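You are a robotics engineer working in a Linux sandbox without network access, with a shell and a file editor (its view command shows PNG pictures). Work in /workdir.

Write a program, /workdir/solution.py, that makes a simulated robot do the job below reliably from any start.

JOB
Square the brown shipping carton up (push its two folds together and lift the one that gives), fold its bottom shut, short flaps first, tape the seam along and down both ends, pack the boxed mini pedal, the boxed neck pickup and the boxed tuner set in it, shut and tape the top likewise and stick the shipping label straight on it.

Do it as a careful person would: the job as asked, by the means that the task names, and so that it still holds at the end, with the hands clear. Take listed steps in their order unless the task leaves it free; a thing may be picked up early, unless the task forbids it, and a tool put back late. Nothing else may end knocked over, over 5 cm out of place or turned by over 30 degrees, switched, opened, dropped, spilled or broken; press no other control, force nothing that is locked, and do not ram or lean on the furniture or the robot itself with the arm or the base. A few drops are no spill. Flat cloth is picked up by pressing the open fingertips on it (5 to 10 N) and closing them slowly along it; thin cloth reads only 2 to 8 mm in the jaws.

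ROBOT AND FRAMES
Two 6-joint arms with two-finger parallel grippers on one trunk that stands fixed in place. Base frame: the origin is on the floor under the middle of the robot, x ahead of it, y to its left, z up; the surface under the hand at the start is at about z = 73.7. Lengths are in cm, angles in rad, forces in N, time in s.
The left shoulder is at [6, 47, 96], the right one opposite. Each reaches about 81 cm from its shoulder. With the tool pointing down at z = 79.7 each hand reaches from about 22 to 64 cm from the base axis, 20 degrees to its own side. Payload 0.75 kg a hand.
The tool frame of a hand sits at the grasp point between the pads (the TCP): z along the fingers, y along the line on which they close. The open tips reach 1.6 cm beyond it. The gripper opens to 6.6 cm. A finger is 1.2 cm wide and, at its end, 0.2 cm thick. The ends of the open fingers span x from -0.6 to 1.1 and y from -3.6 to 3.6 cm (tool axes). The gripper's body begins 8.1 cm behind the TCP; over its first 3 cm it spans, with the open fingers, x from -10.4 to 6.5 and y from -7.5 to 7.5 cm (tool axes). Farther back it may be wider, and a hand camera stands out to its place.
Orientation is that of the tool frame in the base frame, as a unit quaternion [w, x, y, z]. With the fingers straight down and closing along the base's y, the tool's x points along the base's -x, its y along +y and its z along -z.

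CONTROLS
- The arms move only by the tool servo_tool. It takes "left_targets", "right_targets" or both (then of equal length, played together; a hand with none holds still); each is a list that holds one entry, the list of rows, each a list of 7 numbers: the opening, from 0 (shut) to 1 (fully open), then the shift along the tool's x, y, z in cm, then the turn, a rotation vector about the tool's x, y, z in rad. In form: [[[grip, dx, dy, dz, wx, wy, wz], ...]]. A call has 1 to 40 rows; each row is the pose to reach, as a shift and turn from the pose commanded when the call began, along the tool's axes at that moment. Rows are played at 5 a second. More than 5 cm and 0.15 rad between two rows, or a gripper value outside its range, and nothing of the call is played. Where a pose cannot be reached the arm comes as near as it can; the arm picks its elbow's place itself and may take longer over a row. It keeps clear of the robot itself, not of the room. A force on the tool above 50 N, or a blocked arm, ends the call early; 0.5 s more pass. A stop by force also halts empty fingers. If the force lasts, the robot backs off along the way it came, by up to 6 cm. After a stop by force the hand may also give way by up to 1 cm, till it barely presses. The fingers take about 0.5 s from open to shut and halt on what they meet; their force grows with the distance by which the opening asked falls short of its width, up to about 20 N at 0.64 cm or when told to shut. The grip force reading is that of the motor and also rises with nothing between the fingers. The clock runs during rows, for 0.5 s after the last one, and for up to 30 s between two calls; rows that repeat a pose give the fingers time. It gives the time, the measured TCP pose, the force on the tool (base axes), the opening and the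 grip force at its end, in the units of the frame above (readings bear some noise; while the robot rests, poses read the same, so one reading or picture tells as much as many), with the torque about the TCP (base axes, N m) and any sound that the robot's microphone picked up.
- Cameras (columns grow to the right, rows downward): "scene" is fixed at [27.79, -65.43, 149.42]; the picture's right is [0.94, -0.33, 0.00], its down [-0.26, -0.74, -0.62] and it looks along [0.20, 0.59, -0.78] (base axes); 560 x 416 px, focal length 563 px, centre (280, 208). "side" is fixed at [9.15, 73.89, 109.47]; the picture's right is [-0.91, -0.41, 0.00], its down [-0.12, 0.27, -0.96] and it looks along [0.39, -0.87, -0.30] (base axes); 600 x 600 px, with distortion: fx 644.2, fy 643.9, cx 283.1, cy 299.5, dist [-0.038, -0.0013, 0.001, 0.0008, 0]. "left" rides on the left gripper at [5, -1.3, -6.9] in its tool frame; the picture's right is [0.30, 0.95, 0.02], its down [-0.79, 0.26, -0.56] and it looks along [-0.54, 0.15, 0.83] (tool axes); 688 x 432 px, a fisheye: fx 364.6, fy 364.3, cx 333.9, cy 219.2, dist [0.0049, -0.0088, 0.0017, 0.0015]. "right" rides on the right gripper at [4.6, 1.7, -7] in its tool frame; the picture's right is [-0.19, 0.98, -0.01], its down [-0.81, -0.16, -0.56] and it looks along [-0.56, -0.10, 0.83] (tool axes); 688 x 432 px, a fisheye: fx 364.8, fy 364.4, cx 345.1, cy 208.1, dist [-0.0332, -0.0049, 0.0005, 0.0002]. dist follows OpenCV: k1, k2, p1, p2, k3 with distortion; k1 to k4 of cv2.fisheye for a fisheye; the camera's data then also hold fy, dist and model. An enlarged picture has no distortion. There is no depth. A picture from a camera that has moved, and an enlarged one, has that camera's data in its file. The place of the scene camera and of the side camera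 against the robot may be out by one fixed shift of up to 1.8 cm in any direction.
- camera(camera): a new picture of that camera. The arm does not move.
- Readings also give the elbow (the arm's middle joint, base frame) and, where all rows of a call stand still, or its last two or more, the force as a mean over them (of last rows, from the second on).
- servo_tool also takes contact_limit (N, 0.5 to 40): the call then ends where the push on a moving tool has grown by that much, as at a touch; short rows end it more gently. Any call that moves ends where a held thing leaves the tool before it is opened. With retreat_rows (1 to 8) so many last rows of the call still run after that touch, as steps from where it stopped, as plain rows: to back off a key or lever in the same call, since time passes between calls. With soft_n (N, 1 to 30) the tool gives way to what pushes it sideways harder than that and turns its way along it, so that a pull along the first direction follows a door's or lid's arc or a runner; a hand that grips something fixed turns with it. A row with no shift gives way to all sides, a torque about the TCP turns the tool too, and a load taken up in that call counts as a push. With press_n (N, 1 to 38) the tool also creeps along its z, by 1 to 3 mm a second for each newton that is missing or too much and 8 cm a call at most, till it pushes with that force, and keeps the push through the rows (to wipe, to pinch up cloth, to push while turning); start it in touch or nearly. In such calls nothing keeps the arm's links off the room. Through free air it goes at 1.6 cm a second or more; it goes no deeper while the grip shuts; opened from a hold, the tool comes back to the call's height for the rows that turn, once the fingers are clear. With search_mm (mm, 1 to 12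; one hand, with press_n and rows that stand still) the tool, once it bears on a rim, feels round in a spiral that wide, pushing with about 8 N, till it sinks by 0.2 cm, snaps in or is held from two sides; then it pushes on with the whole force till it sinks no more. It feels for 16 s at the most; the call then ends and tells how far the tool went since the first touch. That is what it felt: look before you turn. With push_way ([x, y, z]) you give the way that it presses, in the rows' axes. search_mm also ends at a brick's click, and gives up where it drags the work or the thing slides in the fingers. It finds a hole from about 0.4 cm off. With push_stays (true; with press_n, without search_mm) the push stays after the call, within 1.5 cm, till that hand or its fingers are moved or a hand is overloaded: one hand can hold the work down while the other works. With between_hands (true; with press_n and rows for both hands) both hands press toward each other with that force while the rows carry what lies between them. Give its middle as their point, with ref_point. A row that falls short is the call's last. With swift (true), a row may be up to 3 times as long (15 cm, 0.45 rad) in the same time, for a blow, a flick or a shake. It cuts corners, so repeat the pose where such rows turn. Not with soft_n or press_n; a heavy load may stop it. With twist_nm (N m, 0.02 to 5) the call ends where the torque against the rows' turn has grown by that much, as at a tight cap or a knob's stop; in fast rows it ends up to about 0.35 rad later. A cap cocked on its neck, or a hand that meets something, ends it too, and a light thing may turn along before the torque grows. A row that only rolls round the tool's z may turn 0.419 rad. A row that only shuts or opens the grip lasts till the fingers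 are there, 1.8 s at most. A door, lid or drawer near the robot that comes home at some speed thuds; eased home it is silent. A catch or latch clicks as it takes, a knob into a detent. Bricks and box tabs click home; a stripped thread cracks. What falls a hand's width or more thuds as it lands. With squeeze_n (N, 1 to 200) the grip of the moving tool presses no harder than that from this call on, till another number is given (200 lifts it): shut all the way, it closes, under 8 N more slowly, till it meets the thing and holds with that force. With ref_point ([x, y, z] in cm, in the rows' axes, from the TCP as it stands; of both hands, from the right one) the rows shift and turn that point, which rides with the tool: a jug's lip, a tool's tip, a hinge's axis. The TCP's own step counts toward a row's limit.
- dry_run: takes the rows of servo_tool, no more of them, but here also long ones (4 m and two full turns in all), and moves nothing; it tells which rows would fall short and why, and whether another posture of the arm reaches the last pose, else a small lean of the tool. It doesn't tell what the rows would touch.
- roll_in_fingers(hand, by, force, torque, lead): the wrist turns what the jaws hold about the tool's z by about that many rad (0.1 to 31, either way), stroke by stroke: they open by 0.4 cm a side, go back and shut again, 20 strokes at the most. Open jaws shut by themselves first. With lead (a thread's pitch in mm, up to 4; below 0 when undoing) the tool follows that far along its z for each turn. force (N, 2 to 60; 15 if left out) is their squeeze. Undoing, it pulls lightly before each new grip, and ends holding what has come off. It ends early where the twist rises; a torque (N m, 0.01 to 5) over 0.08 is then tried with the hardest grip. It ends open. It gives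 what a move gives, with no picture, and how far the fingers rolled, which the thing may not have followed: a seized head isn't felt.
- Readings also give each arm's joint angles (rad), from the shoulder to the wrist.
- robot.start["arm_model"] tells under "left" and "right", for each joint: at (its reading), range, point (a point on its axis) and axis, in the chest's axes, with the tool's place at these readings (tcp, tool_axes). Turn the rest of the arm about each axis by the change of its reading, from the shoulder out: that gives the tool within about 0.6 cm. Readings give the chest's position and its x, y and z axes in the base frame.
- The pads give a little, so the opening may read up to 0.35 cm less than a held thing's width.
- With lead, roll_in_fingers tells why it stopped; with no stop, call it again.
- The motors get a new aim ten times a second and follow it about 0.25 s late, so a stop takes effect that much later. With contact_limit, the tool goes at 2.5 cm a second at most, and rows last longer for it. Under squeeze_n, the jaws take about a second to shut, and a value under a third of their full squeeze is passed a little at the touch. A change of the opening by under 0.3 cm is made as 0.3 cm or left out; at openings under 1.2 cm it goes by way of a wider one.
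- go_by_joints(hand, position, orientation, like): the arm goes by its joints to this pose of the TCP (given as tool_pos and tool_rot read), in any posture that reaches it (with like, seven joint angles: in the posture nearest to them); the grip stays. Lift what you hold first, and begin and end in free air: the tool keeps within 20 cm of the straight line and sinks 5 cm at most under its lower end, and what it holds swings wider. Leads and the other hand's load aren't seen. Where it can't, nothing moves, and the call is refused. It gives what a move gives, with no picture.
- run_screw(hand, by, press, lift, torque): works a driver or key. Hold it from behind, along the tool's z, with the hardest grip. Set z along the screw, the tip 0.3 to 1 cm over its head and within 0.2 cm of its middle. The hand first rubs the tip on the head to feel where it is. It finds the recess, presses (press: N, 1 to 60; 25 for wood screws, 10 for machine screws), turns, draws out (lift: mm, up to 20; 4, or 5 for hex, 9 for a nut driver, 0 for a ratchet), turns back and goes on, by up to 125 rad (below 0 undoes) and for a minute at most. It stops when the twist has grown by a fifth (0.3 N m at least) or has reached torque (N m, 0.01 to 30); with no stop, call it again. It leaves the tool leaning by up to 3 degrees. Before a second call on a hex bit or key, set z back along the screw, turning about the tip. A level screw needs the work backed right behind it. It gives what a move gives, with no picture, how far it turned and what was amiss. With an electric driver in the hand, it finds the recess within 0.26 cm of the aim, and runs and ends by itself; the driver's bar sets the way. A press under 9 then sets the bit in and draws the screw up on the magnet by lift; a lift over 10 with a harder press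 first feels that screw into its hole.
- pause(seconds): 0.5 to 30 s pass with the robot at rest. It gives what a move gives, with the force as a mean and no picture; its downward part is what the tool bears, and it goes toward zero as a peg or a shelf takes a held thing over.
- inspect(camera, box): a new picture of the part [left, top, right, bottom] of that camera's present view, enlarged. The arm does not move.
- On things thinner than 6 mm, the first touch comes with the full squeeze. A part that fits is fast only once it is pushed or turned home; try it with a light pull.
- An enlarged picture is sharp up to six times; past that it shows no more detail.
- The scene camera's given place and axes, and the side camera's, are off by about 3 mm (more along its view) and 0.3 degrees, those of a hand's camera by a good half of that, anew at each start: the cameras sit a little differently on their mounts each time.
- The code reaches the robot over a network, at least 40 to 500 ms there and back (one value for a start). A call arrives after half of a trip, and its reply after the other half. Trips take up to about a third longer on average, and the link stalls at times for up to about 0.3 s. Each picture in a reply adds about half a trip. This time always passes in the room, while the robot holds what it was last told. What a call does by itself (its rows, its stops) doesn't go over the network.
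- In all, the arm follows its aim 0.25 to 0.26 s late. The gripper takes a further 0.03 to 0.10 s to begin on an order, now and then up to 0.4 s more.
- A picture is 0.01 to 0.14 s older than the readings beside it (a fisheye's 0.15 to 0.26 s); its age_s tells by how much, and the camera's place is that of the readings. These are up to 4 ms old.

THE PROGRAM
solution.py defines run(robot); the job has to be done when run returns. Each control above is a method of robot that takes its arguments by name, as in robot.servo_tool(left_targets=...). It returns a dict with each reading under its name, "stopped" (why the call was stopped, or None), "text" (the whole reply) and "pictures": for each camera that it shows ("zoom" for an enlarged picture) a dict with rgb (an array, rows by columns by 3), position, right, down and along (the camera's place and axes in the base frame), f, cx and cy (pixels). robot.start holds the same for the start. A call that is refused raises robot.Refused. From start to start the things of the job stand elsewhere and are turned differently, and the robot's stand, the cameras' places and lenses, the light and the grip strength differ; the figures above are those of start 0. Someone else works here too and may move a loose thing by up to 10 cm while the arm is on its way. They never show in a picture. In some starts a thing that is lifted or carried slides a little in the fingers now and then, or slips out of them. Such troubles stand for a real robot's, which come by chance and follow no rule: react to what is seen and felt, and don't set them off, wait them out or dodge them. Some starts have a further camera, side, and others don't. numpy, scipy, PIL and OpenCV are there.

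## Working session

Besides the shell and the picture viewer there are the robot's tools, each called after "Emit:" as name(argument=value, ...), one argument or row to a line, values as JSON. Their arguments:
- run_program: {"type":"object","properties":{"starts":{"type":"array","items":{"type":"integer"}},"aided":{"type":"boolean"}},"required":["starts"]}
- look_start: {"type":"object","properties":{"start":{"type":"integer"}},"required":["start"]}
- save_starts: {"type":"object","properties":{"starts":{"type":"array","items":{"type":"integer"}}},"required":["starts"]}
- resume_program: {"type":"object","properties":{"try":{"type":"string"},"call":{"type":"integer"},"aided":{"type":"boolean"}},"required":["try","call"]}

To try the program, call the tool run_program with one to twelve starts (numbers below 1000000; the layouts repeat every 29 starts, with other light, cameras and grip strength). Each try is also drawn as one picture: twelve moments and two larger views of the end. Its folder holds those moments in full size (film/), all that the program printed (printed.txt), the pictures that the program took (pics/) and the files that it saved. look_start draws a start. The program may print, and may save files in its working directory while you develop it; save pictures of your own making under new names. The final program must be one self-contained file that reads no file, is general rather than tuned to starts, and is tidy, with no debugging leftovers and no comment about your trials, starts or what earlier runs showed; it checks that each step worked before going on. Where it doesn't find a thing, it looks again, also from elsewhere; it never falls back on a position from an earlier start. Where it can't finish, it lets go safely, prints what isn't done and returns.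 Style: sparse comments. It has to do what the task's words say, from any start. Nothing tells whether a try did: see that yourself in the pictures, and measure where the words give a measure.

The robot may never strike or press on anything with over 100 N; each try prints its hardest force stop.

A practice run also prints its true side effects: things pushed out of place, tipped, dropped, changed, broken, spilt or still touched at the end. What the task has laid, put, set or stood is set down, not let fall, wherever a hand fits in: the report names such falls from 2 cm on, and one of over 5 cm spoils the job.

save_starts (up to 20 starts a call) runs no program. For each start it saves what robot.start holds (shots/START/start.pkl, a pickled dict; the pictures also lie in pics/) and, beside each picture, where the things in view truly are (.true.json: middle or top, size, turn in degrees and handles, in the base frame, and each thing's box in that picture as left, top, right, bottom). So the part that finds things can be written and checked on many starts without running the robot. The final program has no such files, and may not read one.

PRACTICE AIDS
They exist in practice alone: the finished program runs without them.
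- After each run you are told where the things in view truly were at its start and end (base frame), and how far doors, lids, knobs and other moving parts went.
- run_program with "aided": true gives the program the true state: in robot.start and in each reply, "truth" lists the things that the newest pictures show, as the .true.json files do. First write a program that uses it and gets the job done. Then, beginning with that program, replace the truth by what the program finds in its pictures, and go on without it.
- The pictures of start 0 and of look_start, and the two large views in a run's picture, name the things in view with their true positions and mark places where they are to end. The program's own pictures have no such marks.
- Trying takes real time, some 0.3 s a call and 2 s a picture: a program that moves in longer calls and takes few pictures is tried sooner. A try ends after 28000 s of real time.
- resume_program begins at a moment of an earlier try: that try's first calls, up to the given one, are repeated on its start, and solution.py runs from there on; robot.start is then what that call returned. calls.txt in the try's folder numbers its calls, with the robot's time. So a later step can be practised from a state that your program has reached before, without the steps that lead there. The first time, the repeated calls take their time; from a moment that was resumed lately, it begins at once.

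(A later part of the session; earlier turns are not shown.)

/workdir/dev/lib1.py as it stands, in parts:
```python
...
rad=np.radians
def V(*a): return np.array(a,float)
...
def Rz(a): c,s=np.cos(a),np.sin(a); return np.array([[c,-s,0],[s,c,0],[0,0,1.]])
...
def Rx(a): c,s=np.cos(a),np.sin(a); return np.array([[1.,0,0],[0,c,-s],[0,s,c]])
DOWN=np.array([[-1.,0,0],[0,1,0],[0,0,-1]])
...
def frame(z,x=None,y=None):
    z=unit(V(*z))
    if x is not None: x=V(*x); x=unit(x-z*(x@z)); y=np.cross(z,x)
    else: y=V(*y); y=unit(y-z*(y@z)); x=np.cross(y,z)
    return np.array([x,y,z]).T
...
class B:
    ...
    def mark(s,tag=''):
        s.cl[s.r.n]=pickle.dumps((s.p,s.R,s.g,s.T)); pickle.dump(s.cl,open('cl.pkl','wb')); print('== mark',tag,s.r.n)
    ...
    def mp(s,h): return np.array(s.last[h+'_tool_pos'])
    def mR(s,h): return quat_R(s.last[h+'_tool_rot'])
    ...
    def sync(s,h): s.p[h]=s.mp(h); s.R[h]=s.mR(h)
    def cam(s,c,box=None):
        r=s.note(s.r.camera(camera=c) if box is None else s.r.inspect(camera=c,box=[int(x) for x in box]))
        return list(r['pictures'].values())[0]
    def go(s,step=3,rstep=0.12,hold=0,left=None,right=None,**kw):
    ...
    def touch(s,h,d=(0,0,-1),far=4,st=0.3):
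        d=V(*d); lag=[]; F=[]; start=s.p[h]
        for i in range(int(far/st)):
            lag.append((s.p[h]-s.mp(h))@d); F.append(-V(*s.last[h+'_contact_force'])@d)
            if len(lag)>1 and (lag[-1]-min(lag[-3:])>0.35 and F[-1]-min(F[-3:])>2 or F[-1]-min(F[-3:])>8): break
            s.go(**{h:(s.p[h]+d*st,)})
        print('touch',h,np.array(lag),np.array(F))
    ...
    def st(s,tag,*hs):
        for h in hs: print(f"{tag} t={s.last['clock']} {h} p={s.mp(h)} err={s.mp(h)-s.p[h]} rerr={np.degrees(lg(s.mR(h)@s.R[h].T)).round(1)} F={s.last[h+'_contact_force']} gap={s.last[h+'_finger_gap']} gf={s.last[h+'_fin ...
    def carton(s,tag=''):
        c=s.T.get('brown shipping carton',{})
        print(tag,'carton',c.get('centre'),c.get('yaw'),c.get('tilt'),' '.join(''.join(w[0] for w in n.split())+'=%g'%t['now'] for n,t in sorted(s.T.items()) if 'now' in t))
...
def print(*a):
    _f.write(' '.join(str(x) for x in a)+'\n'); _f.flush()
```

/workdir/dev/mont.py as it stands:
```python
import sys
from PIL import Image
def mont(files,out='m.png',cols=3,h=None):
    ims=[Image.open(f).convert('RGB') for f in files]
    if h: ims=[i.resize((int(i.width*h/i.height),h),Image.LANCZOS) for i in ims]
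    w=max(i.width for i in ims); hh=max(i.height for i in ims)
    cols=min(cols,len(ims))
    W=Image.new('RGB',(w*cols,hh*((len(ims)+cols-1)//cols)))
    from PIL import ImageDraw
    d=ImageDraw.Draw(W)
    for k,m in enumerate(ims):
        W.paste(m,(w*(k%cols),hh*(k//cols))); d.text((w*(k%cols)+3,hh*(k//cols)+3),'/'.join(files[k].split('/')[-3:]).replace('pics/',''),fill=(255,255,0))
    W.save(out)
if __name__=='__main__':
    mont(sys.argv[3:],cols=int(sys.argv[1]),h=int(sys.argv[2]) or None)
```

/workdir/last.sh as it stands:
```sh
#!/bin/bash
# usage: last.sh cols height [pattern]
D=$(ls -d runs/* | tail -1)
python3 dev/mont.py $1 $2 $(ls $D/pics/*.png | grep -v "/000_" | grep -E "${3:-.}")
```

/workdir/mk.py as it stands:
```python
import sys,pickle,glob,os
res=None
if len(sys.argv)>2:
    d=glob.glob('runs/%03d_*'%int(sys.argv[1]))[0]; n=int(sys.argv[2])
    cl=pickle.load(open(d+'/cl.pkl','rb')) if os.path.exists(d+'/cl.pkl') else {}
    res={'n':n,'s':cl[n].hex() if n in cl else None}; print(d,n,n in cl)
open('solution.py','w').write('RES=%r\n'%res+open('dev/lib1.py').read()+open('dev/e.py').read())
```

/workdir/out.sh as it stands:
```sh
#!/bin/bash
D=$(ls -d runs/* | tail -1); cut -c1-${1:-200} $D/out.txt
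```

```bash
cd /workdir; ./out.sh
```

```text
58 carton [33.3, -7.3, 74.5] -87.0 0 bbf=0 bw=118.9 fbf=0 ftf=0 lbf=0 ltf=0 lw=61.1 rbf=-0 rtf=-0 rw=61.1
 t=32.9 right p=[ 33.6  -29.19  90.75] err=[0.31 0.3  0.48] rerr=[ 0.3 -0.5 -0.6] F=[0.2, -6.3, 1.9] gap=3.28 gf=0.0
 t=32.9 left p=[33.3   5.94 76.15] err=[ 0.    0.   -0.01] rerr=[ 0.  -0.2 -0.1] F=[-4.8, 18.9, 17.9] gap=3.08 gf=0.0
== mark  25
45 carton [33.3, -7.2, 74.5] -87.0 0 bbf=0 bw=131.4 fbf=0 ftf=0 lbf=0 ltf=0 lw=48.6 rbf=-0 rtf=-0 rw=48.6
35 carton [33.3, -7.2, 74.5] -87.0 0 bbf=0 bw=141.5 fbf=0 ftf=0 lbf=0 ltf=0 lw=38.5 rbf=-0 rtf=-0 rw=38.5
25 carton [33.3, -7.1, 74.5] -87.0 0 bbf=0 bw=152.2 fbf=0 ftf=0 lbf=0 ltf=0 lw=27.8 rbf=-0 rtf=-0 rw=27.8
15 carton [33.4, -7.1, 74.5] -87.0 0 bbf=0 bw=161.8 fbf=0 ftf=0 lbf=0 ltf=0 lw=18.2 rbf=-0 rtf=-0 rw=18.2
8 carton [33.4, -7.0, 74.5] -87.0 0 bbf=0 bw=168.8 fbf=0 ftf=0 lbf=0 ltf=0 lw=11.3 rbf=-0 rtf=-0 rw=11.2
55 carton [33.4, -7.1, 74.5] -87.0 0 bbf=0 bw=125.3 fbf=0 ftf=0 lbf=0 ltf=0 lw=54.7 rbf=-0 rtf=-0 rw=54.7
45 carton [33.4, -7.1, 74.5] -87.0 0 bbf=0 bw=132.5 fbf=0 ftf=0 lbf=0 ltf=0 lw=47.5 rbf=-0 rtf=-0 rw=47.5
35 carton [33.4, -7.1, 74.5] -87.0 0 bbf=0 bw=143.4 fbf=0 ftf=0 lbf=0 ltf=0 lw=36.6 rbf=-0 rtf=-0 rw=36.6
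25 carton [33.4, -7.0, 74.5] -87.0 0 bbf=0 bw=153.2 fbf=0 ftf=0 lbf=0 ltf=0 lw=26.8 rbf=-0 rtf=-0 rw=26.8
15 carton [33.4, -7.0, 74.5] -87.0 0 bbf=0 bw=162.7 fbf=0 ftf=0 lbf=0 ltf=0 lw=17.3 rbf=-0 rtf=-0 rw=17.3
8 carton [33.4, -7.0, 74.5] -87.0 0 bbf=0 bw=169.1 fbf=0 ftf=0 lbf=0 ltf=0 lw=10.9 rbf=-0 rtf=-0 rw=10.9
45 carton [33.3, -7.1, 74.5] -87.0 0 bbf=0 bw=137.4 fbf=0 ftf=0 lbf=0 ltf=0 lw=42.6 rbf=-0 rtf=-0 rw=42.6
left back carton [33.3, -7.1, 74.5] -87.0 0 bbf=0 bw=136.8 fbf=0 ftf=0 lbf=0 ltf=0 lw=43.2 rbf=-0 rtf=-0 rw=43.2
 t=70.4 left p=[33.38  6.03 76.12] err=[ 0.08 -0.61 -0.24] rerr=[-0.5 -1.2 -1.4] F=[5.4, 5.0, 8.3] gap=3.28 gf=0.1
left back carton [33.2, -6.9, 74.5] -87.0 0 bbf=0 bw=136.5 fbf=0 ftf=0 lbf=0 ltf=0 lw=43.5 rbf=-0 rtf=-0 rw=43.5
 t=71.7 left p=[33.22  6.21 76.15] err=[-0.08 -1.13 -0.41] rerr=[-1.2 -1.4 -0.9] F=[6.8, -1.5, -0.7] gap=3.16 gf=0.0
left back carton [33.0, -6.4, 74.5] -86.0 0 bbf=0 bw=136.4 fbf=0 ftf=0 lbf=0 ltf=0 lw=43.7 rbf=-0 rtf=-0 rw=43.6
 t=72.9 left p=[32.84  6.73 76.14] err=[-0.46 -1.31 -0.62] rerr=[-0.9 -1.  -1.3] F=[8.4, -6.3, -1.1] gap=3.2 gf=0.1
left back carton [32.3, -4.1, 78.9] -86.0 15 bbf=0 btf=0 bw=127.6 fbf=0 ftf=0 lbf=0 ltf=0 lw=52.4 rbf=-0 rtf=-0 rw=52.4
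```

View /workdir/runs/013_start3/film.png

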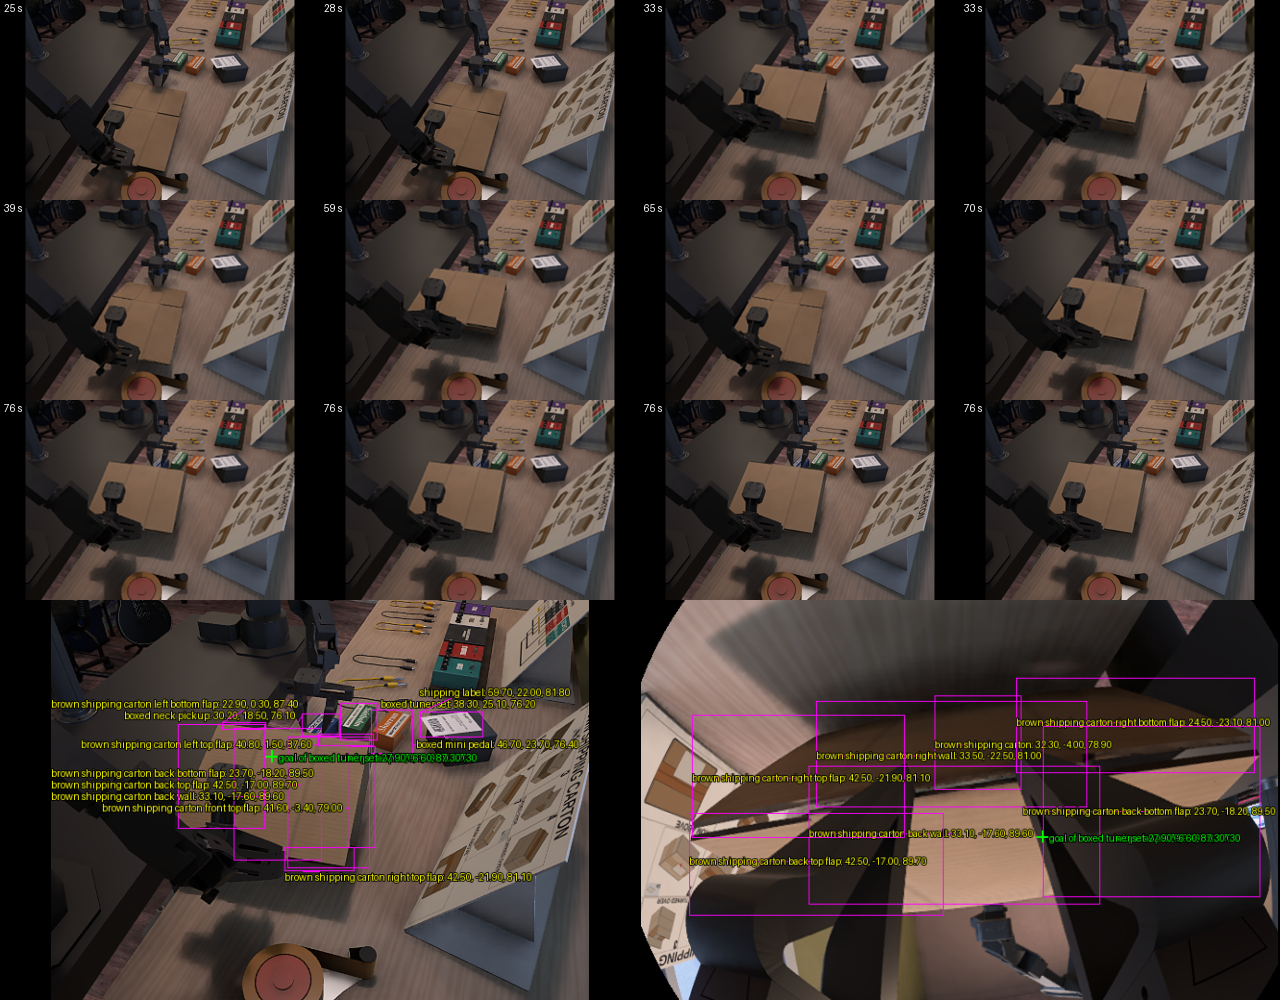

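```bash
cd /workdir; cat > dev/e.py <<'E'
def run(robot):
    b=B(robot)
    z0=74.3
    c=b.T['brown shipping carton']; a=rad(c['yaw']+90); A=Rz(a); C=V(*c['centre'][:2],z0)
    W=lambda *p: C+A@V(*p)
    RR=lambda t:A@frame([0,np.sin(t),-np.cos(t)],x=[0,-1,0]); tip=V(-0.6,0,1.6)
    RL=lambda t:A@frame([0,-np.sin(t),-np.cos(t)],x=[0,1,0])
    L0=A.T@(b.p['left']+b.R['left']@tip-C); R0=A.T@(b.p['right']+b.R['right']@tip-C); print(L0,R0,np.linalg.norm(L0-R0))
    def mv(l,r,tl,tr,tag):
        b.go(left=(W(*l)-RL(tl)@tip,RL(tl)),right=(W(*r)-RR(tr)@tip,RR(tr)),step=1.,rstep=.06); b.carton(tag); b.st('','left','right')
    mv((0,10,8),(0,-19,15),.9,1.1,'a')
    mv((0,8,16),(0,-17,16),1.3,1.3,'b'); b.cam('scene'); b.mark()
    mv((0,5,18),(0,-15,18),1.3,1.3,'c'); b.mark()
    mv((0,3,19),(0,-13,19),1.3,1.3,'d'); b.mark()
    mv((0,1,19),(0,-11,19),1.3,1.3,'e'); b.cam('scene'); b.mark()
    for d in (16,20,24,27,30,32,34,36,38,40):
        mv((0,-5+d/2,17),(0,-5-d/2,17),1.3,1.3,d)
    b.cam('scene')
E
python3 mk.py 13 25
```

```text
runs/013_start3 25 True
```

Emit:
resume_program(
  try="013_start3",
  call=25,
  aided=true,
)

```text
start 3: the program ran to its end; ended at 59 s after 18 calls; force stops 0; side effects: none; picture: runs/014_start3/film.png
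truly, at the start (base frame, cm): brown shipping carton middle [32.7, -7.9, 74.5], turned -90.0 degrees; boxed mini pedal middle [46.7, 23.7, 76.4], turned 76.0 degrees; brown shipping carton inside top [28.2, -7.9, 83.2], turned -90.0 degrees; boxed neck pickup middle [30.2, 18.5, 76.1], turned -103.0 degrees; boxed tuner set middle [38.3, 25.1, 76.2], turned -98.0 degrees; shipping label middle [59.7, 22.0, 81.8], turned -62.0 degrees; power plug middle [46.8, 33.1, 74.9], turned -111.0 degrees; power lead middle [36.9, 36.9, 74.6]; label feeder middle [62.0, 23.2, 78.1], turned -62.0 degrees; power plug middle [47.1, 40.7, 74.9], turned -71.0 degrees; brown shipping carton left bottom flap middle [23.7, -4.4, 75.2], turned to 0.0 degrees (shut 90.0, open 0.0); brown shipping carton left wall middle [32.7, -4.4, 75.2], turned to 2.0 degrees (shut 90.0, open 0.0); patch plug middle [43.7, 48.7, 75.0], turned -68.0 degrees; brown shipping carton front bottom flap middle [23.3, -7.9, 74.5], turned to 0.0 degrees (shut 90.0, open 0.0); patch lead middle [33.4, 46.7, 74.7]; brown shipping carton left top flap middle [41.7, -4.4, 75.2], turned to 0.0 degrees (shut 90.0, open 0.0)
truly, at the end (base frame, cm): brown shipping carton middle [38.0, 0.7, 74.5], turned -87.0 degrees; boxed mini pedal middle [46.7, 23.7, 76.4], turned 76.0 degrees; brown shipping carton inside top [33.5, 0.4, 83.2], turned -87.0 degrees; boxed neck pickup middle [30.2, 18.5, 76.1], turned -103.0 degrees; boxed tuner set middle [38.3, 25.1, 76.2], turned -98.0 degrees; shipping label middle [59.7, 22.0, 81.8], turned -62.0 degrees; brown shipping carton left bottom flap middle [28.8, 4.4, 78.1], turned to 0.4 degrees (shut 90.0, open 0.0); brown shipping carton left wall middle [37.8, 4.9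, 78.1], turned to 22.6 degrees (shut 90.0, open 0.0); brown shipping carton front bottom flap middle [28.6, 0.2, 74.5], turned to 0.7 degrees (shut 90.0, open 0.0); brown shipping carton right bottom flap middle [30.1, -19.7, 77.7], turned to -0.8 degrees (shut 90.0, open 0.0); brown shipping carton left top flap middle [46.8, 5.4, 78.1], turned to 0.1 degrees (shut 90.0, open 0.0); brown shipping carton right wall middle [39.0, -19.2, 77.8], turned to 22.6 degrees (shut 90.0, open 0.0); red tape gun middle [42.4, -47.0, 77.2], turned 64.0 degrees; brown shipping carton back bottom flap middle [29.4, -15.5, 81.4], turned to 0.2 degrees (shut 90.0, open 0.0); brown shipping carton back wall middle [38.8, -15.0, 81.4], turned to 157.4 degrees (shut 90.0, open 0.0); brown shipping carton front top flap middle [47.4, 1.2, 74.6], turned to 1.1 degrees (shut 90.0, open 0.0)
truly, parts that move: brown shipping carton left bottom flap turns from 90 (shut) to 0 (open) degrees: 0 at the start, 0 to 0.5 on the way, 0.4 at the end; brown shipping carton left wall turns from 90 (shut) to 0 (open) degrees: 2 at the start, 2 to 85 on the way, 22.6 at the end; brown shipping carton front bottom flap turns from 90 (shut) to 0 (open) degrees: 0 at the start, -0.3 to 1.4 on the way, 0.7 at the end; brown shipping carton left top flap turns from 90 (shut) to 0 (open) degrees: 0 at the start, 0 to 0.1 on the way, 0.1 at the end; brown shipping carton right wall turns from 90 (shut) to 0 (open) degrees: 5.4 at the start, 5.4 to 85 on the way, 22.6 at the end; brown shipping carton right bottom flap turns from 90 (shut) to 0 (open) degrees: -0 at the start, -1.4 to -0 on the way, -0.8 at the end; brown shipping carton back wall turns from 90 (shut) to 0 (open) degrees: 174.6 at the start,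 95 to 174.6 on the way, 157.4 at the end; brown shipping carton right top flap turns from 90 (shut) to 0 (open) degrees: -0 at the start, -0 to 0.1 on the way, 0.1 at the end
```

```bash
cd /workdir; ./out.sh 130 | grep -v ' right p'; ./last.sh 3 330
```

```text
[ 0.66 12.15  0.53] [ -1.11 -20.56  15.38] 35.96922800491096
a carton [33.2, -8.2, 77.0] -84.0 12 bbf=0 bw=95 fbf=0.1 ftf=0 lbf=0 ltf=0 lw=85 rbf=-0 rtf=-0 rw=85
 t=35.8 left p=[32.91  4.89 80.81] err=[ 0.22  0.58 -2.01] rerr=[ 1.5 -1.2  0.1] F=[6.2, 11.7, -5.2] gap=3.04 gf=0.4
b carton [31.9, -11.9, 89.6] -86.0 15 bbf=0 btf=0 bw=127.3 fbf=-0.3 ftf=0.4 lbf=0 ltf=0 lw=52.7 rbf=-0 rtf=-0 rw=52.7
 t=38.3 left p=[31.59  1.57 88.76] err=[-1.2  -0.82 -1.39] rerr=[ 0.5 -0.8 -1.3] F=[5.5, 1.6, -7.3] gap=3.04 gf=0.3
== mark  28
c carton [33.7, -12.2, 90.3] -88.0 18 bbf=0 btf=0 bw=130.8 fbf=-0.3 ftf=0.4 lbf=0 ltf=0 lw=49.2 rbf=-0 rtf=-0 rw=49.2
 t=40.3 left p=[33.75  1.33 88.76] err=[ 0.8   1.94 -3.39] rerr=[ 3.  -0.6  1.7] F=[-7.9, 32.1, -10.4] gap=3.0 gf=0.1
== mark  29
  STOP stopped in row 3 (right hand): the arm was blocked (hand on something outside); the commanded pose i
d carton [35.5, -12.3, 91.0] -91.0 19 bbf=0 btf=0 bw=131 fbf=-0.3 ftf=0.4 lbf=0 ltf=0 lw=49 rbf=-0 rtf=-0 rw=49
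 t=41.8 left p=[36.17  1.45 89.34] err=[0. 0. 0.] rerr=[0. 0. 0.] F=[3.2, -1.8, 0.3] gap=3.2 gf=0.0
== mark  30
  STOP stopped in row 8 (right hand): the arm was blocked (hand on something outside); the commanded pose i
e carton [37.5, -12.2, 91.1] -96.0 19 bbf=0 btf=0 bw=130.5 fbf=-0.3 ftf=0.4 lbf=0 ltf=0 lw=49.5 rbf=-0 rtf=-0 rw=49.5
 t=44.1 left p=[39.13  1.79 89.58] err=[0. 0. 0.] rerr=[0. 0. 0.] F=[3.4, -2.9, -1.2] gap=3.2 gf=0.0
== mark  32
  STOP stopped in row 8 (left hand): the arm was blocked (hand on something outside); the commanded pose is
16 carton [37.5, -12.1, 90.6] -96.0 19 bbf=0 btf=0 bw=125.7 fbf=-0.3 ftf=0.4 lbf=0 ltf=0 lw=54.3 rbf=-0 rtf=-0 rw=54.3
 t=47.3 left p=[39.2   2.03 90.  ] err=[0. 0. 0.] rerr=[0. 0. 0.] F=[1.6, -0.9, -2.3] gap=3.2 gf=0.0
20 carton [35.3, -12.0, 90.3] -92.0 20 bbf=0 btf=0 bw=128.6 fbf=-0.3 ftf=0.4 lbf=0 ltf=0 lw=51.4 rbf=-0 rtf=-0 rw=51.4
 t=49.5 left p=[36.14  1.91 89.21] err=[ 3.19  2.52 -1.94] rerr=[2.2 0.6 4.1] F=[11.3, 7.8, -11.2] gap=3.12 gf=0.0
24 carton [32.9, -12.2, 90.8] -86.0 21 bbf=0 btf=0 bw=127.3 fbf=-0.3 ftf=0.4 lbf=0 ltf=0 lw=52.7 rbf=-0 rtf=-0 rw=52.7
 t=50.7 left p=[32.97  1.47 90.08] err=[ 0.13  0.08 -1.07] rerr=[0.9 0.6 0.3] F=[6.4, -6.8, -9.6] gap=3.2 gf=0.0
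27 carton [32.2, -11.0, 91.0] -82.0 65 bbf=0 btf=0 bw=137.1 fbf=-0.3 ftf=0.4 lbf=0.2 ltf=0 lw=42.9 rbf=-0 rtf=-0 rw=42.9
 t=51.9 left p=[32.64  2.76 90.5 ] err=[-0.13 -0.13 -0.65] rerr=[ 0.3  0.4 -0.1] F=[7.1, -6.7, -7.8] gap=3.2 gf=0.1
30 carton [36.6, -4.1, 76.8] -102.0 10 bbf=0.1 btf=0.1 bw=139.7 fbf=1.4 ftf=0.4 lbf=0.5 ltf=0.1 lw=40.3 rbf=-1.4 rtf=0.1 rw=40.3
 t=53.1 left p=[32.71  4.19 90.63] err=[ 0.02 -0.2  -0.52] rerr=[ 0.2  0.5 -0. ] F=[6.4, -6.9, -6.9] gap=3.2 gf=0.0
32 carton [38.0, 0.7, 74.5] -87.0 0 bbf=0.2 btf=0.1 bw=157.4 fbf=0.7 ftf=1.1 lbf=0.4 ltf=0.1 lw=22.6 rbf=-0.8 rtf=0.1 rw=22.6
 t=54.1 left p=[32.66  5.1  90.5 ] err=[ 0.02 -0.28 -0.65] rerr=[0.3 0.5 0.1] F=[7.3, -6.6, -7.6] gap=3.2 gf=0.0
34 carton [38.0, 0.7, 74.5] -87.0 0 bbf=0.2 btf=0.1 bw=157.4 fbf=0.7 ftf=1.1 lbf=0.4 ltf=0.1 lw=22.6 rbf=-0.8 rtf=0.1 rw=22.6
 t=55.1 left p=[32.67  6.15 90.58] err=[ 0.09 -0.23 -0.57] rerr=[0.3 0.6 0. ] F=[6.4, -7.3, -7.2] gap=3.2 gf=0.1
36 carton [38.0, 0.7, 74.5] -87.0 0 bbf=0.2 btf=0.1 bw=157.4 fbf=0.7 ftf=1.1 lbf=0.4 ltf=0.1 lw=22.6 rbf=-0.8 rtf=0.1 rw=22.6
 t=56.1 left p=[32.57  7.22 90.59] err=[ 0.04 -0.16 -0.56] rerr=[0.2 0.5 0. ] F=[7.0, -7.1, -8.0] gap=3.2 gf=0.2
38 carton [38.0, 0.7, 74.5] -87.0 0 bbf=0.2 btf=0.1 bw=157.4 fbf=0.7 ftf=1.1 lbf=0.4 ltf=0.1 lw=22.6 rbf=-0.8 rtf=0.1 rw=22.6
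 t=57.1 left p=[32.48  8.22 90.65] err=[ 0.   -0.16 -0.5 ] rerr=[0.2 0.5 0. ] F=[6.7, -5.9, -7.7] gap=3.2 gf=0.0
40 carton [38.0, 0.7, 74.5] -87.0 0 bbf=0.2 btf=0.1 bw=157.4 fbf=0.7 ftf=1.1 lbf=0.4 ltf=0.1 lw=22.6 rbf=-0.8 rtf=0.1 rw=22.6
 t=58.0 left p=[32.49  9.23 90.66] err=[ 0.06 -0.15 -0.49] rerr=[0.1 0.4 0.1] F=[7.5, -6.2, -6.6] gap=3.2 gf=0.1
```

View /workdir/m.png

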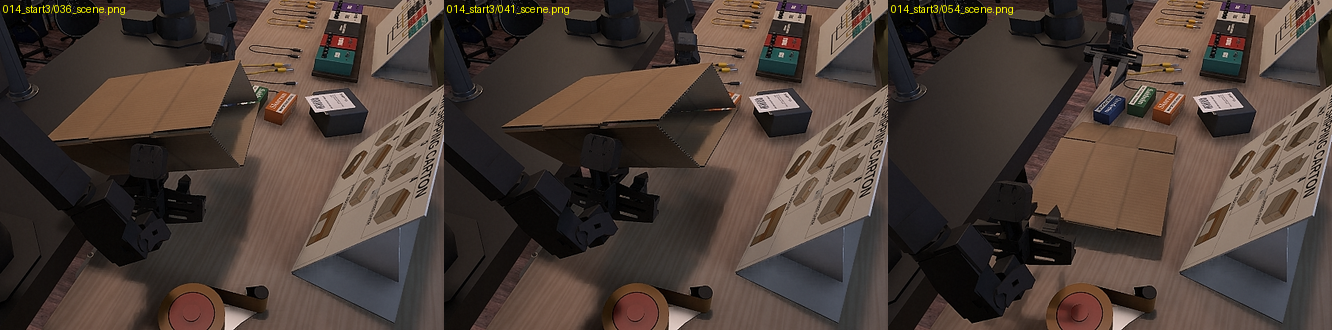

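```bash
cd /workdir; python3 -c "import mujoco" ; cat > dev/e.py <<'E'
def run(robot):
    b=B(robot)
    c=b.T['brown shipping carton']; z0=c['foot_top_z'][0]
    a=rad(c['yaw']+90); A=Rz(a); C=V(*c['centre'][:2],z0)
    W=lambda *p: C+A@V(*p)
    RR=lambda t:A@Rx(t)@DOWN; tr=V(0.25,-1.65,1.6)
    RL=lambda t:A@frame([0,-np.sin(t),-np.cos(t)],x=[0,1,0]); tl=V(1.1,0,1.6)
    dz={'left':0,'right':0}
    L=lambda y,z,t:(W(0,y+1.7*np.cos(t),z+dz['left'])-RL(t)@tl,RL(t),.5)
    R=lambda y,z,t:(W(0,y,z+dz['right'])-RR(t)@tr,RR(t),.5)
    b.go(left=[L(13,12,.24),L(13,1,.24)],right=[R(-30.2,12,.55),R(-30.2,1,.55)],step=2.5)
    for h,t in(('left',tl),('right',tr)):
        b.touch(h); dz[h]=(b.mp(h)+b.mR(h)@t)[2]-z0
    print(dz)
    b.go(left=L(13,-.1,.24),right=R(-30.2,.6,.55))
    b.go(left=L(11.3,-.1,.24),right=R(-28.2,.6,.55),step=.5); b.carton('sq'); b.st('','left','right')
    b.go(left=L(11,-.1,.24),right=R(-27.4,3.1,.55),step=.5); b.carton('lift'); b.st('','left','right'); b.mark()
    def arc(ph,sh,t,r=16.4): return R(-12-sh-r*np.cos(rad(ph))-.4*np.sin(rad(ph)),0.4+r*np.sin(rad(ph)),t)
    for ph,sh,t1,t2 in((20,0,.24,.6),(35,2,.24,.7),(50,5,.3,.78),(65,9,.55,.78),(80,10,.8,.78),(90,10,.92,.78)):
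        b.go(left=L(11.5-sh,-.1,t1),right=arc(ph,sh,t2),step=1,rstep=.06); b.carton(ph); b.st('','left','right')
        if ph in(50,90): b.cam('scene'); b.cam('right')
    b.mark()
E
python3 mk.py
```

```text
(no output)
```

Emit:
run_program(
  starts=[2],
  aided=true,
)

```text
start 2: the program ran to its end; ended at 24 s after 22 calls; force stops 0; side effects: ship box right is still touched; ship box left is still touched; picture: runs/015_start2/film.png
truly, at the start (base frame, cm): brown shipping carton middle [42.6, -10.9, 73.9], turned -100.0 degrees; boxed mini pedal middle [33.5, 19.7, 75.9], turned -99.0 degrees; brown shipping carton inside top [38.2, -10.1, 82.6], turned -100.0 degrees; boxed neck pickup middle [50.5, 23.7, 75.6], turned 85.0 degrees; boxed tuner set middle [41.8, 20.6, 75.7], turned 70.0 degrees; shipping label middle [61.8, 20.1, 81.3], turned -74.0 degrees; brown shipping carton left bottom flap middle [34.3, -5.8, 74.6], turned to 0.0 degrees (shut 90.0, open 0.0); brown shipping carton front bottom flap middle [33.3, -9.2, 73.9], turned to 0.0 degrees (shut 90.0, open 0.0); brown shipping carton left wall middle [43.2, -7.4, 74.6], turned to 2.0 degrees (shut 90.0, open 0.0); brown shipping carton back bottom flap middle [30.3, -25.9, 74.9], turned to 0.0 degrees (shut 90.0, open 0.0); brown shipping carton right bottom flap middle [30.0, -29.4, 74.2], turned to -0.0 degrees (shut 90.0, open 0.0); brown shipping carton back wall middle [39.5, -27.6, 74.9], turned to 178.0 degrees (shut 90.0, open 0.0); brown shipping carton left top flap middle [52.0, -9.1, 74.6], turned to 0.0 degrees (shut 90.0, open 0.0); brown shipping carton front top flap middle [51.8, -12.6, 73.9], turned to 0.0 degrees (shut 90.0, open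 0.0); power lead middle [42.6, 35.1, 74.0]; brown shipping carton right wall middle [38.9, -31.1, 74.2], turned to 2.0 degrees (shut 90.0, open 0.0)
truly, at the end (base frame, cm): brown shipping carton middle [42.3, -18.1, 74.3], turned -104.0 degrees; boxed mini pedal middle [33.5, 19.7, 75.9], turned -99.0 degrees; brown shipping carton inside top [38.0, -17.2, 82.9], turned -104.0 degrees; boxed neck pickup middle [50.5, 23.7, 75.6], turned 85.0 degrees; boxed tuner set middle [41.8, 20.6, 75.7], turned 70.0 degrees; shipping label middle [61.8, 20.1, 81.3], turned -74.0 degrees; brown shipping carton left wall middle [44.9, -7.9, 83.1], turned to 80.4 degrees (shut 90.0, open 0.0); brown shipping carton right wall middle [39.0, -31.5, 82.4], turned to 80.4 degrees (shut 90.0, open 0.0); brown shipping carton left top flap middle [53.6, -10.0, 83.1], turned to 0.0 degrees (shut 90.0, open 0.0); brown shipping carton back wall middle [41.6, -21.3, 91.3], turned to 99.6 degrees (shut 90.0, open 0.0); brown shipping carton left bottom flap middle [36.1, -5.7, 83.1], turned to 0.0 degrees (shut 90.0, open 0.0); brown shipping carton right bottom flap middle [30.3, -29.3, 82.4], turned to -0.0 degrees (shut 90.0, open 0.0); brown shipping carton right top flap middle [47.7, -33.7, 82.4], turned to 0.0 degrees (shut 90.0, open 0.0); brown shipping carton back bottom flap middle [32.4, -19.0, 91.3], turned to 0.0 degrees (shut 90.0, open 0.0); brown shipping carton back top flap middle [50.7, -23.5, 91.3], turned to -0.0 degrees (shut 90.0, open 0.0); brown shipping carton front top flap middle [51.4, -20.4, 74.3], turned to 0.4 degrees (shut 90.0, open 0.0)
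truly, parts that move: brown shipping carton left bottom flap turns from 90 (shut) to 0 (open) degrees: 0 at the start, 0 to 0 on the way, 0 at the end; brown shipping carton front bottom flap turns from 90 (shut) to 0 (open) degrees: 0 at the start, 0 to 0 on the way, 0 at the end; brown shipping carton left wall turns from 90 (shut) to 0 (open) degrees: 2 at the start, 2 to 80.4 on the way, 80.4 at the end; brown shipping carton back bottom flap turns from 90 (shut) to 0 (open) degrees: 0 at the start, 0 to 0 on the way, 0 at the end; brown shipping carton right bottom flap turns from 90 (shut) to 0 (open) degrees: -0 at the start, -0 to -0 on the way, -0 at the end; brown shipping carton back wall turns from 90 (shut) to 0 (open) degrees: 178 at the start, 99.6 to 178 on the way, 99.6 at the end; brown shipping carton left top flap turns from 90 (shut) to 0 (open) degrees: 0 at the start, 0 to 0 on the way, 0 at the end; brown shipping carton front top flap turns from 90 (shut) to 0 (open) degrees: 0 at the start, 0 to 0.4 on the way, 0.4 at the end
```

```bash
cd /workdir; ./out.sh 130 ; ./last.sh 2 330
```

```text
touch left [0.28 0.18 0.4  0.37 0.37 0.66 0.94] [ 3.6  3.1  2.8  4.1  5.3  8.5 13.4]
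touch right [0.29 0.36 0.47] [ 4.6  3.8 13.3]
{'left': np.float64(0.14098190573209024), 'right': np.float64(0.8616344865017282)}
sq carton [42.9, -9.7, 73.9] -101.0 0 bbf=0 btf=0 bw=178 fbf=0 ftf=0 lbf=0 ltf=0 lw=2 rbf=0 rtf=0 rw=2
 t=13.3 left p=[45.75  2.06 75.76] err=[1.02 0.88 0.1 ] rerr=[0.2 0.  0.7] F=[-13.2, 18.1, 3.5] gap=3.3 gf=0.1
 t=13.3 right p=[ 37.53 -38.37  77.08] err=[-0.52 -0.22 -0.41] rerr=[ 0.6  1.1 -0.9] F=[-0.6, -6.2, -6.8] gap=3.34 gf=1.7
lift carton [43.0, -9.5, 74.5] -101.0 3 bbf=0 btf=0 bw=178 fbf=0 ftf=0 lbf=0 ltf=0 lw=2 rbf=0 rtf=0 rw=2
 t=15.1 left p=[46.04  2.19 75.78] err=[1.36 1.31 0.12] rerr=[ 0.5 -0.1  1. ] F=[-13.8, 18.3, 4.5] gap=3.3 gf=0.0
 t=15.1 right p=[ 37.74 -38.    79.21] err=[-0.45 -0.63 -0.78] rerr=[ 0.4  1.2 -1.7] F=[-0.8, -6.1, -8.1] gap=3.37 gf=2.3
== mark  12
20 carton [42.9, -9.4, 75.4] -101.0 7 bbf=0 btf=0 bw=178 fbf=0 ftf=0 lbf=0 ltf=0 lw=2 rbf=0 rtf=0 rw=2
 t=16.5 left p=[46.12  2.27 75.74] err=[1.36 0.9  0.08] rerr=[ 0.2 -0.3  0.9] F=[14.8, -10.9, 3.7] gap=3.3 gf=0.5
 t=16.5 right p=[ 37.63 -37.62  82.24] err=[-0.51  0.   -0.68] rerr=[ 0.7  1.2 -0.7] F=[-2.4, -0.9, -6.5] gap=3.32 gf=1.1
35 carton [43.1, -10.0, 76.5] -102.0 12 bbf=0 btf=0 bw=178 fbf=0 ftf=0 lbf=0 ltf=0 lw=2 rbf=0 rtf=0 rw=2
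 t=17.9 left p=[46.55  1.48 75.77] err=[2.13 2.08 0.11] rerr=[0.7 0.1 2.3] F=[-14.6, 22.7, 7.1] gap=3.28 gf=0.0
 t=17.9 right p=[ 37.63 -37.85  86.17] err=[-0.45  0.11 -0.58] rerr=[ 0.6  1.4 -0.5] F=[-1.9, -1.6, -7.1] gap=3.34 gf=1.6
50 carton [43.8, -11.3, 77.4] -104.0 17 bbf=0 btf=0 bw=178 fbf=0 ftf=0 lbf=0 ltf=0 lw=2 rbf=0 rtf=0 rw=2
 t=19.2 left p=[47.56 -0.02 75.79] err=[3.65 3.45 0.1 ] rerr=[ 2.2 -0.2  4.3] F=[-17.1, 29.8, 12.3] gap=3.19 gf=0.1
 t=19.2 right p=[ 37.68 -38.52  89.28] err=[-0.34 -0.2  -0.64] rerr=[ 0.4  1.2 -0.6] F=[-0.1, -3.4, -5.4] gap=3.34 gf=1.2
65 carton [45.1, -13.2, 78.1] -106.0 19 bbf=0 btf=0 bw=177.4 fbf=0 ftf=0 lbf=0 ltf=0 lw=2.6 rbf=0 rtf=0 rw=2.6
 t=21.0 left p=[49.45 -1.86 76.01] err=[6.18 5.25 0.23] rerr=[ 2.4 -1.7  4. ] F=[4.8, 16.2, 8.9] gap=3.37 gf=1.6
 t=21.0 right p=[ 37.79 -39.52  91.55] err=[-0.15 -0.76 -0.67] rerr=[ 0.5  1.  -1.6] F=[-2.8, -6.7, -3.5] gap=3.37 gf=2.3
80 carton [42.3, -18.1, 74.2] -104.0 1 bbf=0 btf=-0 bw=110.2 fbf=0 ftf=0.4 lbf=0 ltf=0 lw=69.8 rbf=-0 rtf=0 rw=69.8
 t=22.6 left p=[46.75 -5.37 75.92] err=[3.62 2.51 0.18] rerr=[ 0.6 -1.   2.7] F=[5.3, 5.8, 4.8] gap=3.3 gf=0.0
 t=22.6 right p=[ 38.25 -36.13  93.07] err=[-0.22 -0.38 -0.44] rerr=[ 0.8  0.9 -0.8] F=[-2.2, -4.3, 0.1] gap=3.3 gf=0.0
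90 carton [42.3, -18.1, 74.3] -104.0 2 bbf=0 btf=-0 bw=99.6 fbf=0 ftf=0.4 lbf=0 ltf=0 lw=80.4 rbf=-0 rtf=0 rw=80.4
 t=23.9 left p=[46.86 -5.12 75.73] err=[3.72 2.69 0.04] rerr=[ 0.6 -0.5  3.2] F=[12.0, 3.9, 5.3] gap=3.34 gf=1.2
 t=23.9 right p=[ 38.92 -33.34  93.96] err=[-0.04 -0.38  0.2 ] rerr=[ 1.2  0.1 -1.2] F=[-4.0, -4.3, 5.9] gap=3.23 gf=0.1
== mark  22
```

View /workdir/m.png

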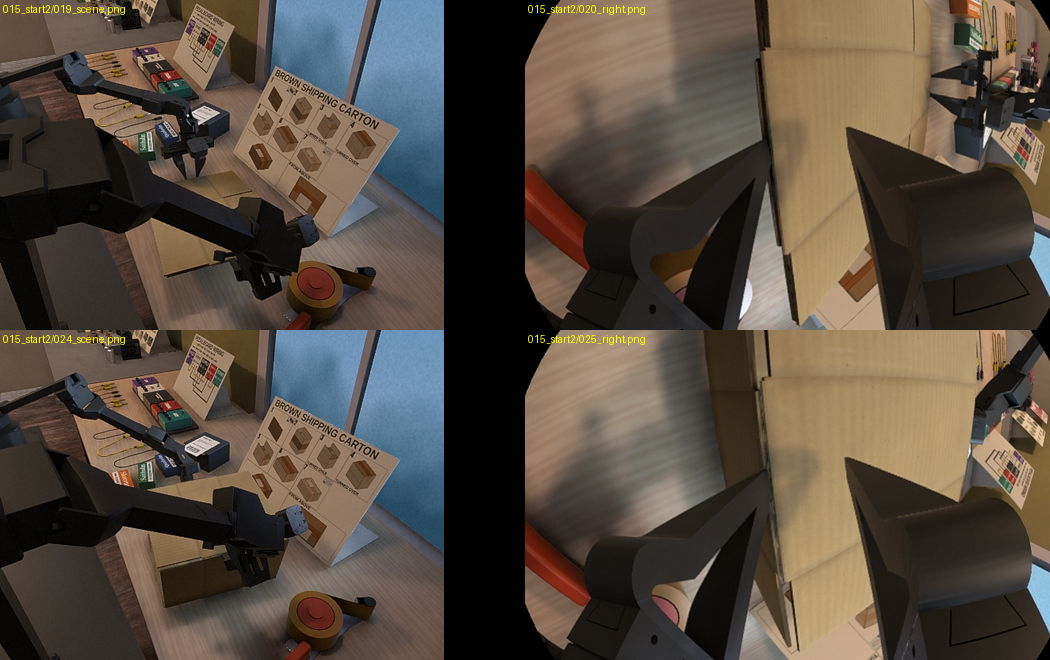

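```bash
cd /workdir; cat > dev/e.py <<'E'
def run(robot):
    b=B(robot); b.sync('left')
    c=b.T['brown shipping carton']; z0=73.7
    a=rad(c['yaw']+90); A=Rz(a); C=V(*c['centre'][:2],z0)
    b.go(right=(b.p['right']+A@V(0,3.5,0),),step=1); b.carton(); b.st('','right')
    b.touch('right',far=4,st=.4); b.carton(); b.st('','right')
    b.go(right=(b.p['right']+V(0,0,-.3),),step=1); b.carton(); b.st('','right'); b.cam('right')
    b.go(left=[(b.p['left']+A@V(0,3,1),),(b.p['left']+A@V(0,6,8),),(b.p['left']+A@V(0,20,20),)],step=2); b.carton('left off'); b.mark()
    p0=b.p['right'].copy(); t0=rad(b.T['right wall']['now'])
    arc=lambda ph:(p0+A@V(0,16.6*(np.cos(t0)-np.cos(rad(ph))),16.6*(np.sin(rad(ph))-np.sin(t0))),)
    for ph in(105,120,135,150,135,120,105,90):
        b.go(right=arc(ph),step=1); b.carton(ph); b.st('','right')
        if ph==150: b.cam('scene')
    b.mark()
    b.go(right=(b.p['right']+V(0,0,1.5),),step=1); b.carton()
    b.go(right=(b.p['right']+A@V(0,-8,5),),step=1); b.carton()
    b.go(right=(None,),hold=30); b.carton()
    b.cam('scene'); b.mark()
E
python3 mk.py 15 22
```

```text
runs/015_start2 22 True
```

Emit:
resume_program(
  try="015_start2",
  call=22,
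  aided=true,
)

```text
start 2: the program ran to its end; ended at 54 s after 18 calls; force stops 1, the hardest at 50 N; side effects: none; picture: runs/016_start2/film.png
truly, at the start (base frame, cm): brown shipping carton middle [42.6, -10.9, 73.9], turned -100.0 degrees; boxed mini pedal middle [33.5, 19.7, 75.9], turned -99.0 degrees; brown shipping carton inside top [38.2, -10.1, 82.6], turned -100.0 degrees; boxed neck pickup middle [50.5, 23.7, 75.6], turned 85.0 degrees; boxed tuner set middle [41.8, 20.6, 75.7], turned 70.0 degrees; shipping label middle [61.8, 20.1, 81.3], turned -74.0 degrees; brown shipping carton left bottom flap middle [34.3, -5.8, 74.6], turned to 0.0 degrees (shut 90.0, open 0.0); brown shipping carton front bottom flap middle [33.3, -9.2, 73.9], turned to 0.0 degrees (shut 90.0, open 0.0); brown shipping carton left wall middle [43.2, -7.4, 74.6], turned to 2.0 degrees (shut 90.0, open 0.0); brown shipping carton back bottom flap middle [30.3, -25.9, 74.9], turned to 0.0 degrees (shut 90.0, open 0.0); brown shipping carton right bottom flap middle [30.0, -29.4, 74.2], turned to -0.0 degrees (shut 90.0, open 0.0); brown shipping carton back wall middle [39.5, -27.6, 74.9], turned to 178.0 degrees (shut 90.0, open 0.0); brown shipping carton left top flap middle [52.0, -9.1, 74.6], turned to 0.0 degrees (shut 90.0, open 0.0); brown shipping carton front top flap middle [51.8, -12.6, 73.9], turned to 0.0 degrees (shut 90.0, open 0.0); power lead middle [42.6, 35.1, 74.0]; brown shipping carton right wall middle [38.9, -31.1, 74.2], turned to 2.0 degrees (shut 90.0, open 0.0)
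truly, at the end (base frame, cm): brown shipping carton middle [42.3, -17.7, 73.9], turned -103.0 degrees; boxed mini pedal middle [33.5, 19.7, 75.9], turned -99.0 degrees; brown shipping carton inside top [37.9, -16.7, 82.6], turned -103.0 degrees; boxed neck pickup middle [50.5, 23.7, 75.6], turned 85.0 degrees; boxed tuner set middle [41.8, 20.6, 75.7], turned 70.0 degrees; shipping label middle [61.8, 20.1, 81.3], turned -74.0 degrees; brown shipping carton right wall middle [39.3, -30.0, 82.6], turned to 87.0 degrees (shut 90.0, open 0.0); brown shipping carton right bottom flap middle [30.6, -27.9, 82.6], turned to -0.2 degrees (shut 90.0, open 0.0); brown shipping carton right top flap middle [48.1, -32.1, 82.6], turned to 0.0 degrees (shut 90.0, open 0.0); brown shipping carton back wall middle [42.1, -18.5, 91.3], turned to 93.0 degrees (shut 90.0, open 0.0); brown shipping carton left wall middle [45.0, -6.3, 82.6], turned to 87.0 degrees (shut 90.0, open 0.0); brown shipping carton back bottom flap middle [32.9, -16.4, 91.3], turned to 0.0 degrees (shut 90.0, open 0.0); brown shipping carton left bottom flap middle [36.2, -4.2, 82.6], turned to 0.2 degrees (shut 90.0, open 0.0); brown shipping carton left top flap middle [53.7, -8.3, 82.6], turned to 0.0 degrees (shut 90.0, open 0.0); brown shipping carton back top flap middle [51.2, -20.7, 91.3], turned to 0.0 degrees (shut 90.0, open 0.0); label feeder middle [64.3, 20.8, 77.5], turned -74.0 degrees
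truly, parts that move: brown shipping carton left bottom flap turns from 90 (shut) to 0 (open) degrees: 0 at the start, 0 to 0.2 on the way, 0.2 at the end; brown shipping carton front bottom flap turns from 90 (shut) to 0 (open) degrees: 0 at the start, 0 to 2.8 on the way, 1.2 at the end; brown shipping carton left wall turns from 90 (shut) to 0 (open) degrees: 2 at the start, 2 to 135 on the way, 87 at the end; brown shipping carton back bottom flap turns from 90 (shut) to 0 (open) degrees: 0 at the start, 0 to 0 on the way, 0 at the end; brown shipping carton right bottom flap turns from 90 (shut) to 0 (open) degrees: -0 at the start, -0.2 to -0 on the way, -0.2 at the end; brown shipping carton back wall turns from 90 (shut) to 0 (open) degrees: 178 at the start, 45 to 178 on the way, 93 at the end; brown shipping carton left top flap turns from 90 (shut) to 0 (open) degrees: 0 at the start, 0 to 0 on the way, 0 at the end; brown shipping carton front top flap turns from 90 (shut) to 0 (open) degrees: 0 at the start, 0 to 0.4 on the way, 0.4 at the end
```

```bash
cd /workdir; ./out.sh 130 ; ./last.sh 3 300
```

```text
 carton [42.3, -18.1, 74.3] -104.0 2 bbf=0 btf=-0 bw=86.7 fbf=0 ftf=0.4 lbf=0 ltf=0 lw=93.4 rbf=-0 rtf=0 rw=93.4
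 t=25.5 right p=[ 39.81 -29.68  94.39] err=[-0.   -0.12  0.63] rerr=[ 1.3 -0.4 -0.8] F=[-6.3, -3.4, 8.0] gap=3.23 gf=0.1
touch right [0.63 1.  ] [ 8.  11.3]
 carton [42.3, -18.1, 74.3] -104.0 2 bbf=0 btf=-0 bw=85.6 fbf=0 ftf=0.4 lbf=0 ltf=0 lw=94.4 rbf=-0 rtf=0 rw=94.4
 t=26.3 right p=[ 39.9  -29.46  94.36] err=[0.09 0.1  1.  ] rerr=[ 1.7 -0.3 -0.9] F=[-6.5, -2.4, 11.3] gap=3.19 gf=0.0
 carton [42.3, -18.1, 74.3] -104.0 2 bbf=0 btf=-0 bw=85 fbf=0 ftf=0.4 lbf=0 ltf=0 lw=95 rbf=-0 rtf=0 rw=95
 t=27.1 right p=[ 40.12 -29.33  94.34] err=[0.31 0.23 1.28] rerr=[ 1.9 -0.6 -1.2] F=[-4.5, -3.1, 15.9] gap=3.17 gf=0.0
left off carton [41.8, -17.8, 73.9] -101.0 0 bbf=0 btf=0 bw=87.1 fbf=0 ftf=0.4 lbf=0 ltf=0 lw=92.9 rbf=-0 rtf=0 rw=92.9
== mark  27
105 carton [42.1, -18.1, 74.0] -103.0 1 bbf=0 btf=0 bw=74.2 fbf=1.3 ftf=0.4 lbf=0 ltf=0 lw=105.8 rbf=-0 rtf=0 rw=105.8
 t=32.4 right p=[ 40.66 -25.7   93.8 ] err=[0.01 0.51 1.28] rerr=[ 2.6  1.2 -2.5] F=[-3.0, -0.3, 10.7] gap=3.17 gf=0.1
120 carton [42.2, -18.3, 74.2] -103.0 3 bbf=0 btf=0 bw=58.2 fbf=2.8 ftf=0.4 lbf=0 ltf=0 lw=121.8 rbf=-0 rtf=0 rw=121.8
 t=33.9 right p=[ 41.49 -21.74  92.01] err=[-0.13  0.58  1.15] rerr=[ 2.5  2.1 -2.5] F=[-5.7, 0.7, 11.7] gap=3.15 gf=0.1
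135 carton [42.2, -18.8, 73.9] -102.0 0 bbf=0 btf=0 bw=45 fbf=1.2 ftf=0.4 lbf=0 ltf=0 lw=135 rbf=-0.2 rtf=0 rw=135
 t=35.5 right p=[ 42.76 -19.28  89.48] err=[ 0.31 -0.29  1.26] rerr=[ 1.8  0.3 -1.7] F=[-9.5, -9.3, 15.8] gap=3.19 gf=0.0
  STOP stopped in row 5 (right hand): the force on the tool passed its limit at 50 N (the readings are from
150 carton [44.3, -15.6, 73.9] -103.0 0 bbf=0 btf=0 bw=45 fbf=1.2 ftf=0.4 lbf=0.2 ltf=0 lw=135 rbf=-0.2 rtf=0 rw=135
 t=37.6 right p=[ 44.79 -16.42  89.58] err=[0. 0. 0.] rerr=[0. 0. 0.] F=[-3.6, -0.4, 2.6] gap=3.23 gf=0.0
135 carton [42.6, -17.3, 73.9] -103.0 0 bbf=0 btf=0 bw=45 fbf=1.2 ftf=0.4 lbf=0.2 ltf=0 lw=135 rbf=-0.2 rtf=0 rw=135
 t=39.1 right p=[ 43.06 -18.43  89.51] err=[0.61 0.56 1.29] rerr=[ 1.2 -1.4 -0.6] F=[10.7, 7.1, 8.5] gap=3.15 gf=0.1
120 carton [42.3, -17.7, 73.9] -103.0 0 bbf=0 btf=0 bw=56.7 fbf=1.2 ftf=0.4 lbf=0.2 ltf=0 lw=123.3 rbf=-0.2 rtf=0 rw=123.3
 t=40.7 right p=[ 41.78 -22.15  90.46] err=[ 0.16  0.17 -0.4 ] rerr=[-0.2  0.5 -0.3] F=[10.5, 4.5, -5.4] gap=3.3 gf=0.1
105 carton [42.3, -17.7, 73.9] -103.0 0 bbf=0 btf=0 bw=73 fbf=1.2 ftf=0.4 lbf=0.2 ltf=0 lw=107 rbf=-0.2 rtf=0 rw=107
 t=42.3 right p=[ 40.8  -26.1   92.18] err=[ 0.15  0.11 -0.34] rerr=[-0.   0.6 -0.4] F=[10.3, 3.0, -5.1] gap=3.3 gf=0.0
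90 carton [42.3, -17.7, 73.9] -103.0 0 bbf=0 btf=0 bw=88.9 fbf=1.2 ftf=0.4 lbf=0.2 ltf=0 lw=91.1 rbf=-0.2 rtf=0 rw=91.1
 t=43.8 right p=[ 39.76 -30.23  92.72] err=[ 0.15  0.14 -0.36] rerr=[ 0.1  0.5 -0.4] F=[10.4, 0.9, -3.1] gap=3.3 gf=0.2
== mark  36
 carton [42.3, -17.7, 73.9] -103.0 0 bbf=0 btf=0 bw=89.8 fbf=1.2 ftf=0.4 lbf=0.2 ltf=0 lw=90.2 rbf=-0.2 rtf=0 rw=90.2
 carton [42.3, -17.7, 73.9] -103.0 0 bbf=0 btf=0 bw=93 fbf=1.2 ftf=0.4 lbf=0.2 ltf=0 lw=87 rbf=-0.2 rtf=0 rw=87
 carton [42.3, -17.7, 73.9] -103.0 0 bbf=0 btf=0 bw=93 fbf=1.2 ftf=0.4 lbf=0.2 ltf=0 lw=87 rbf=-0.2 rtf=0 rw=87
== mark  40
```

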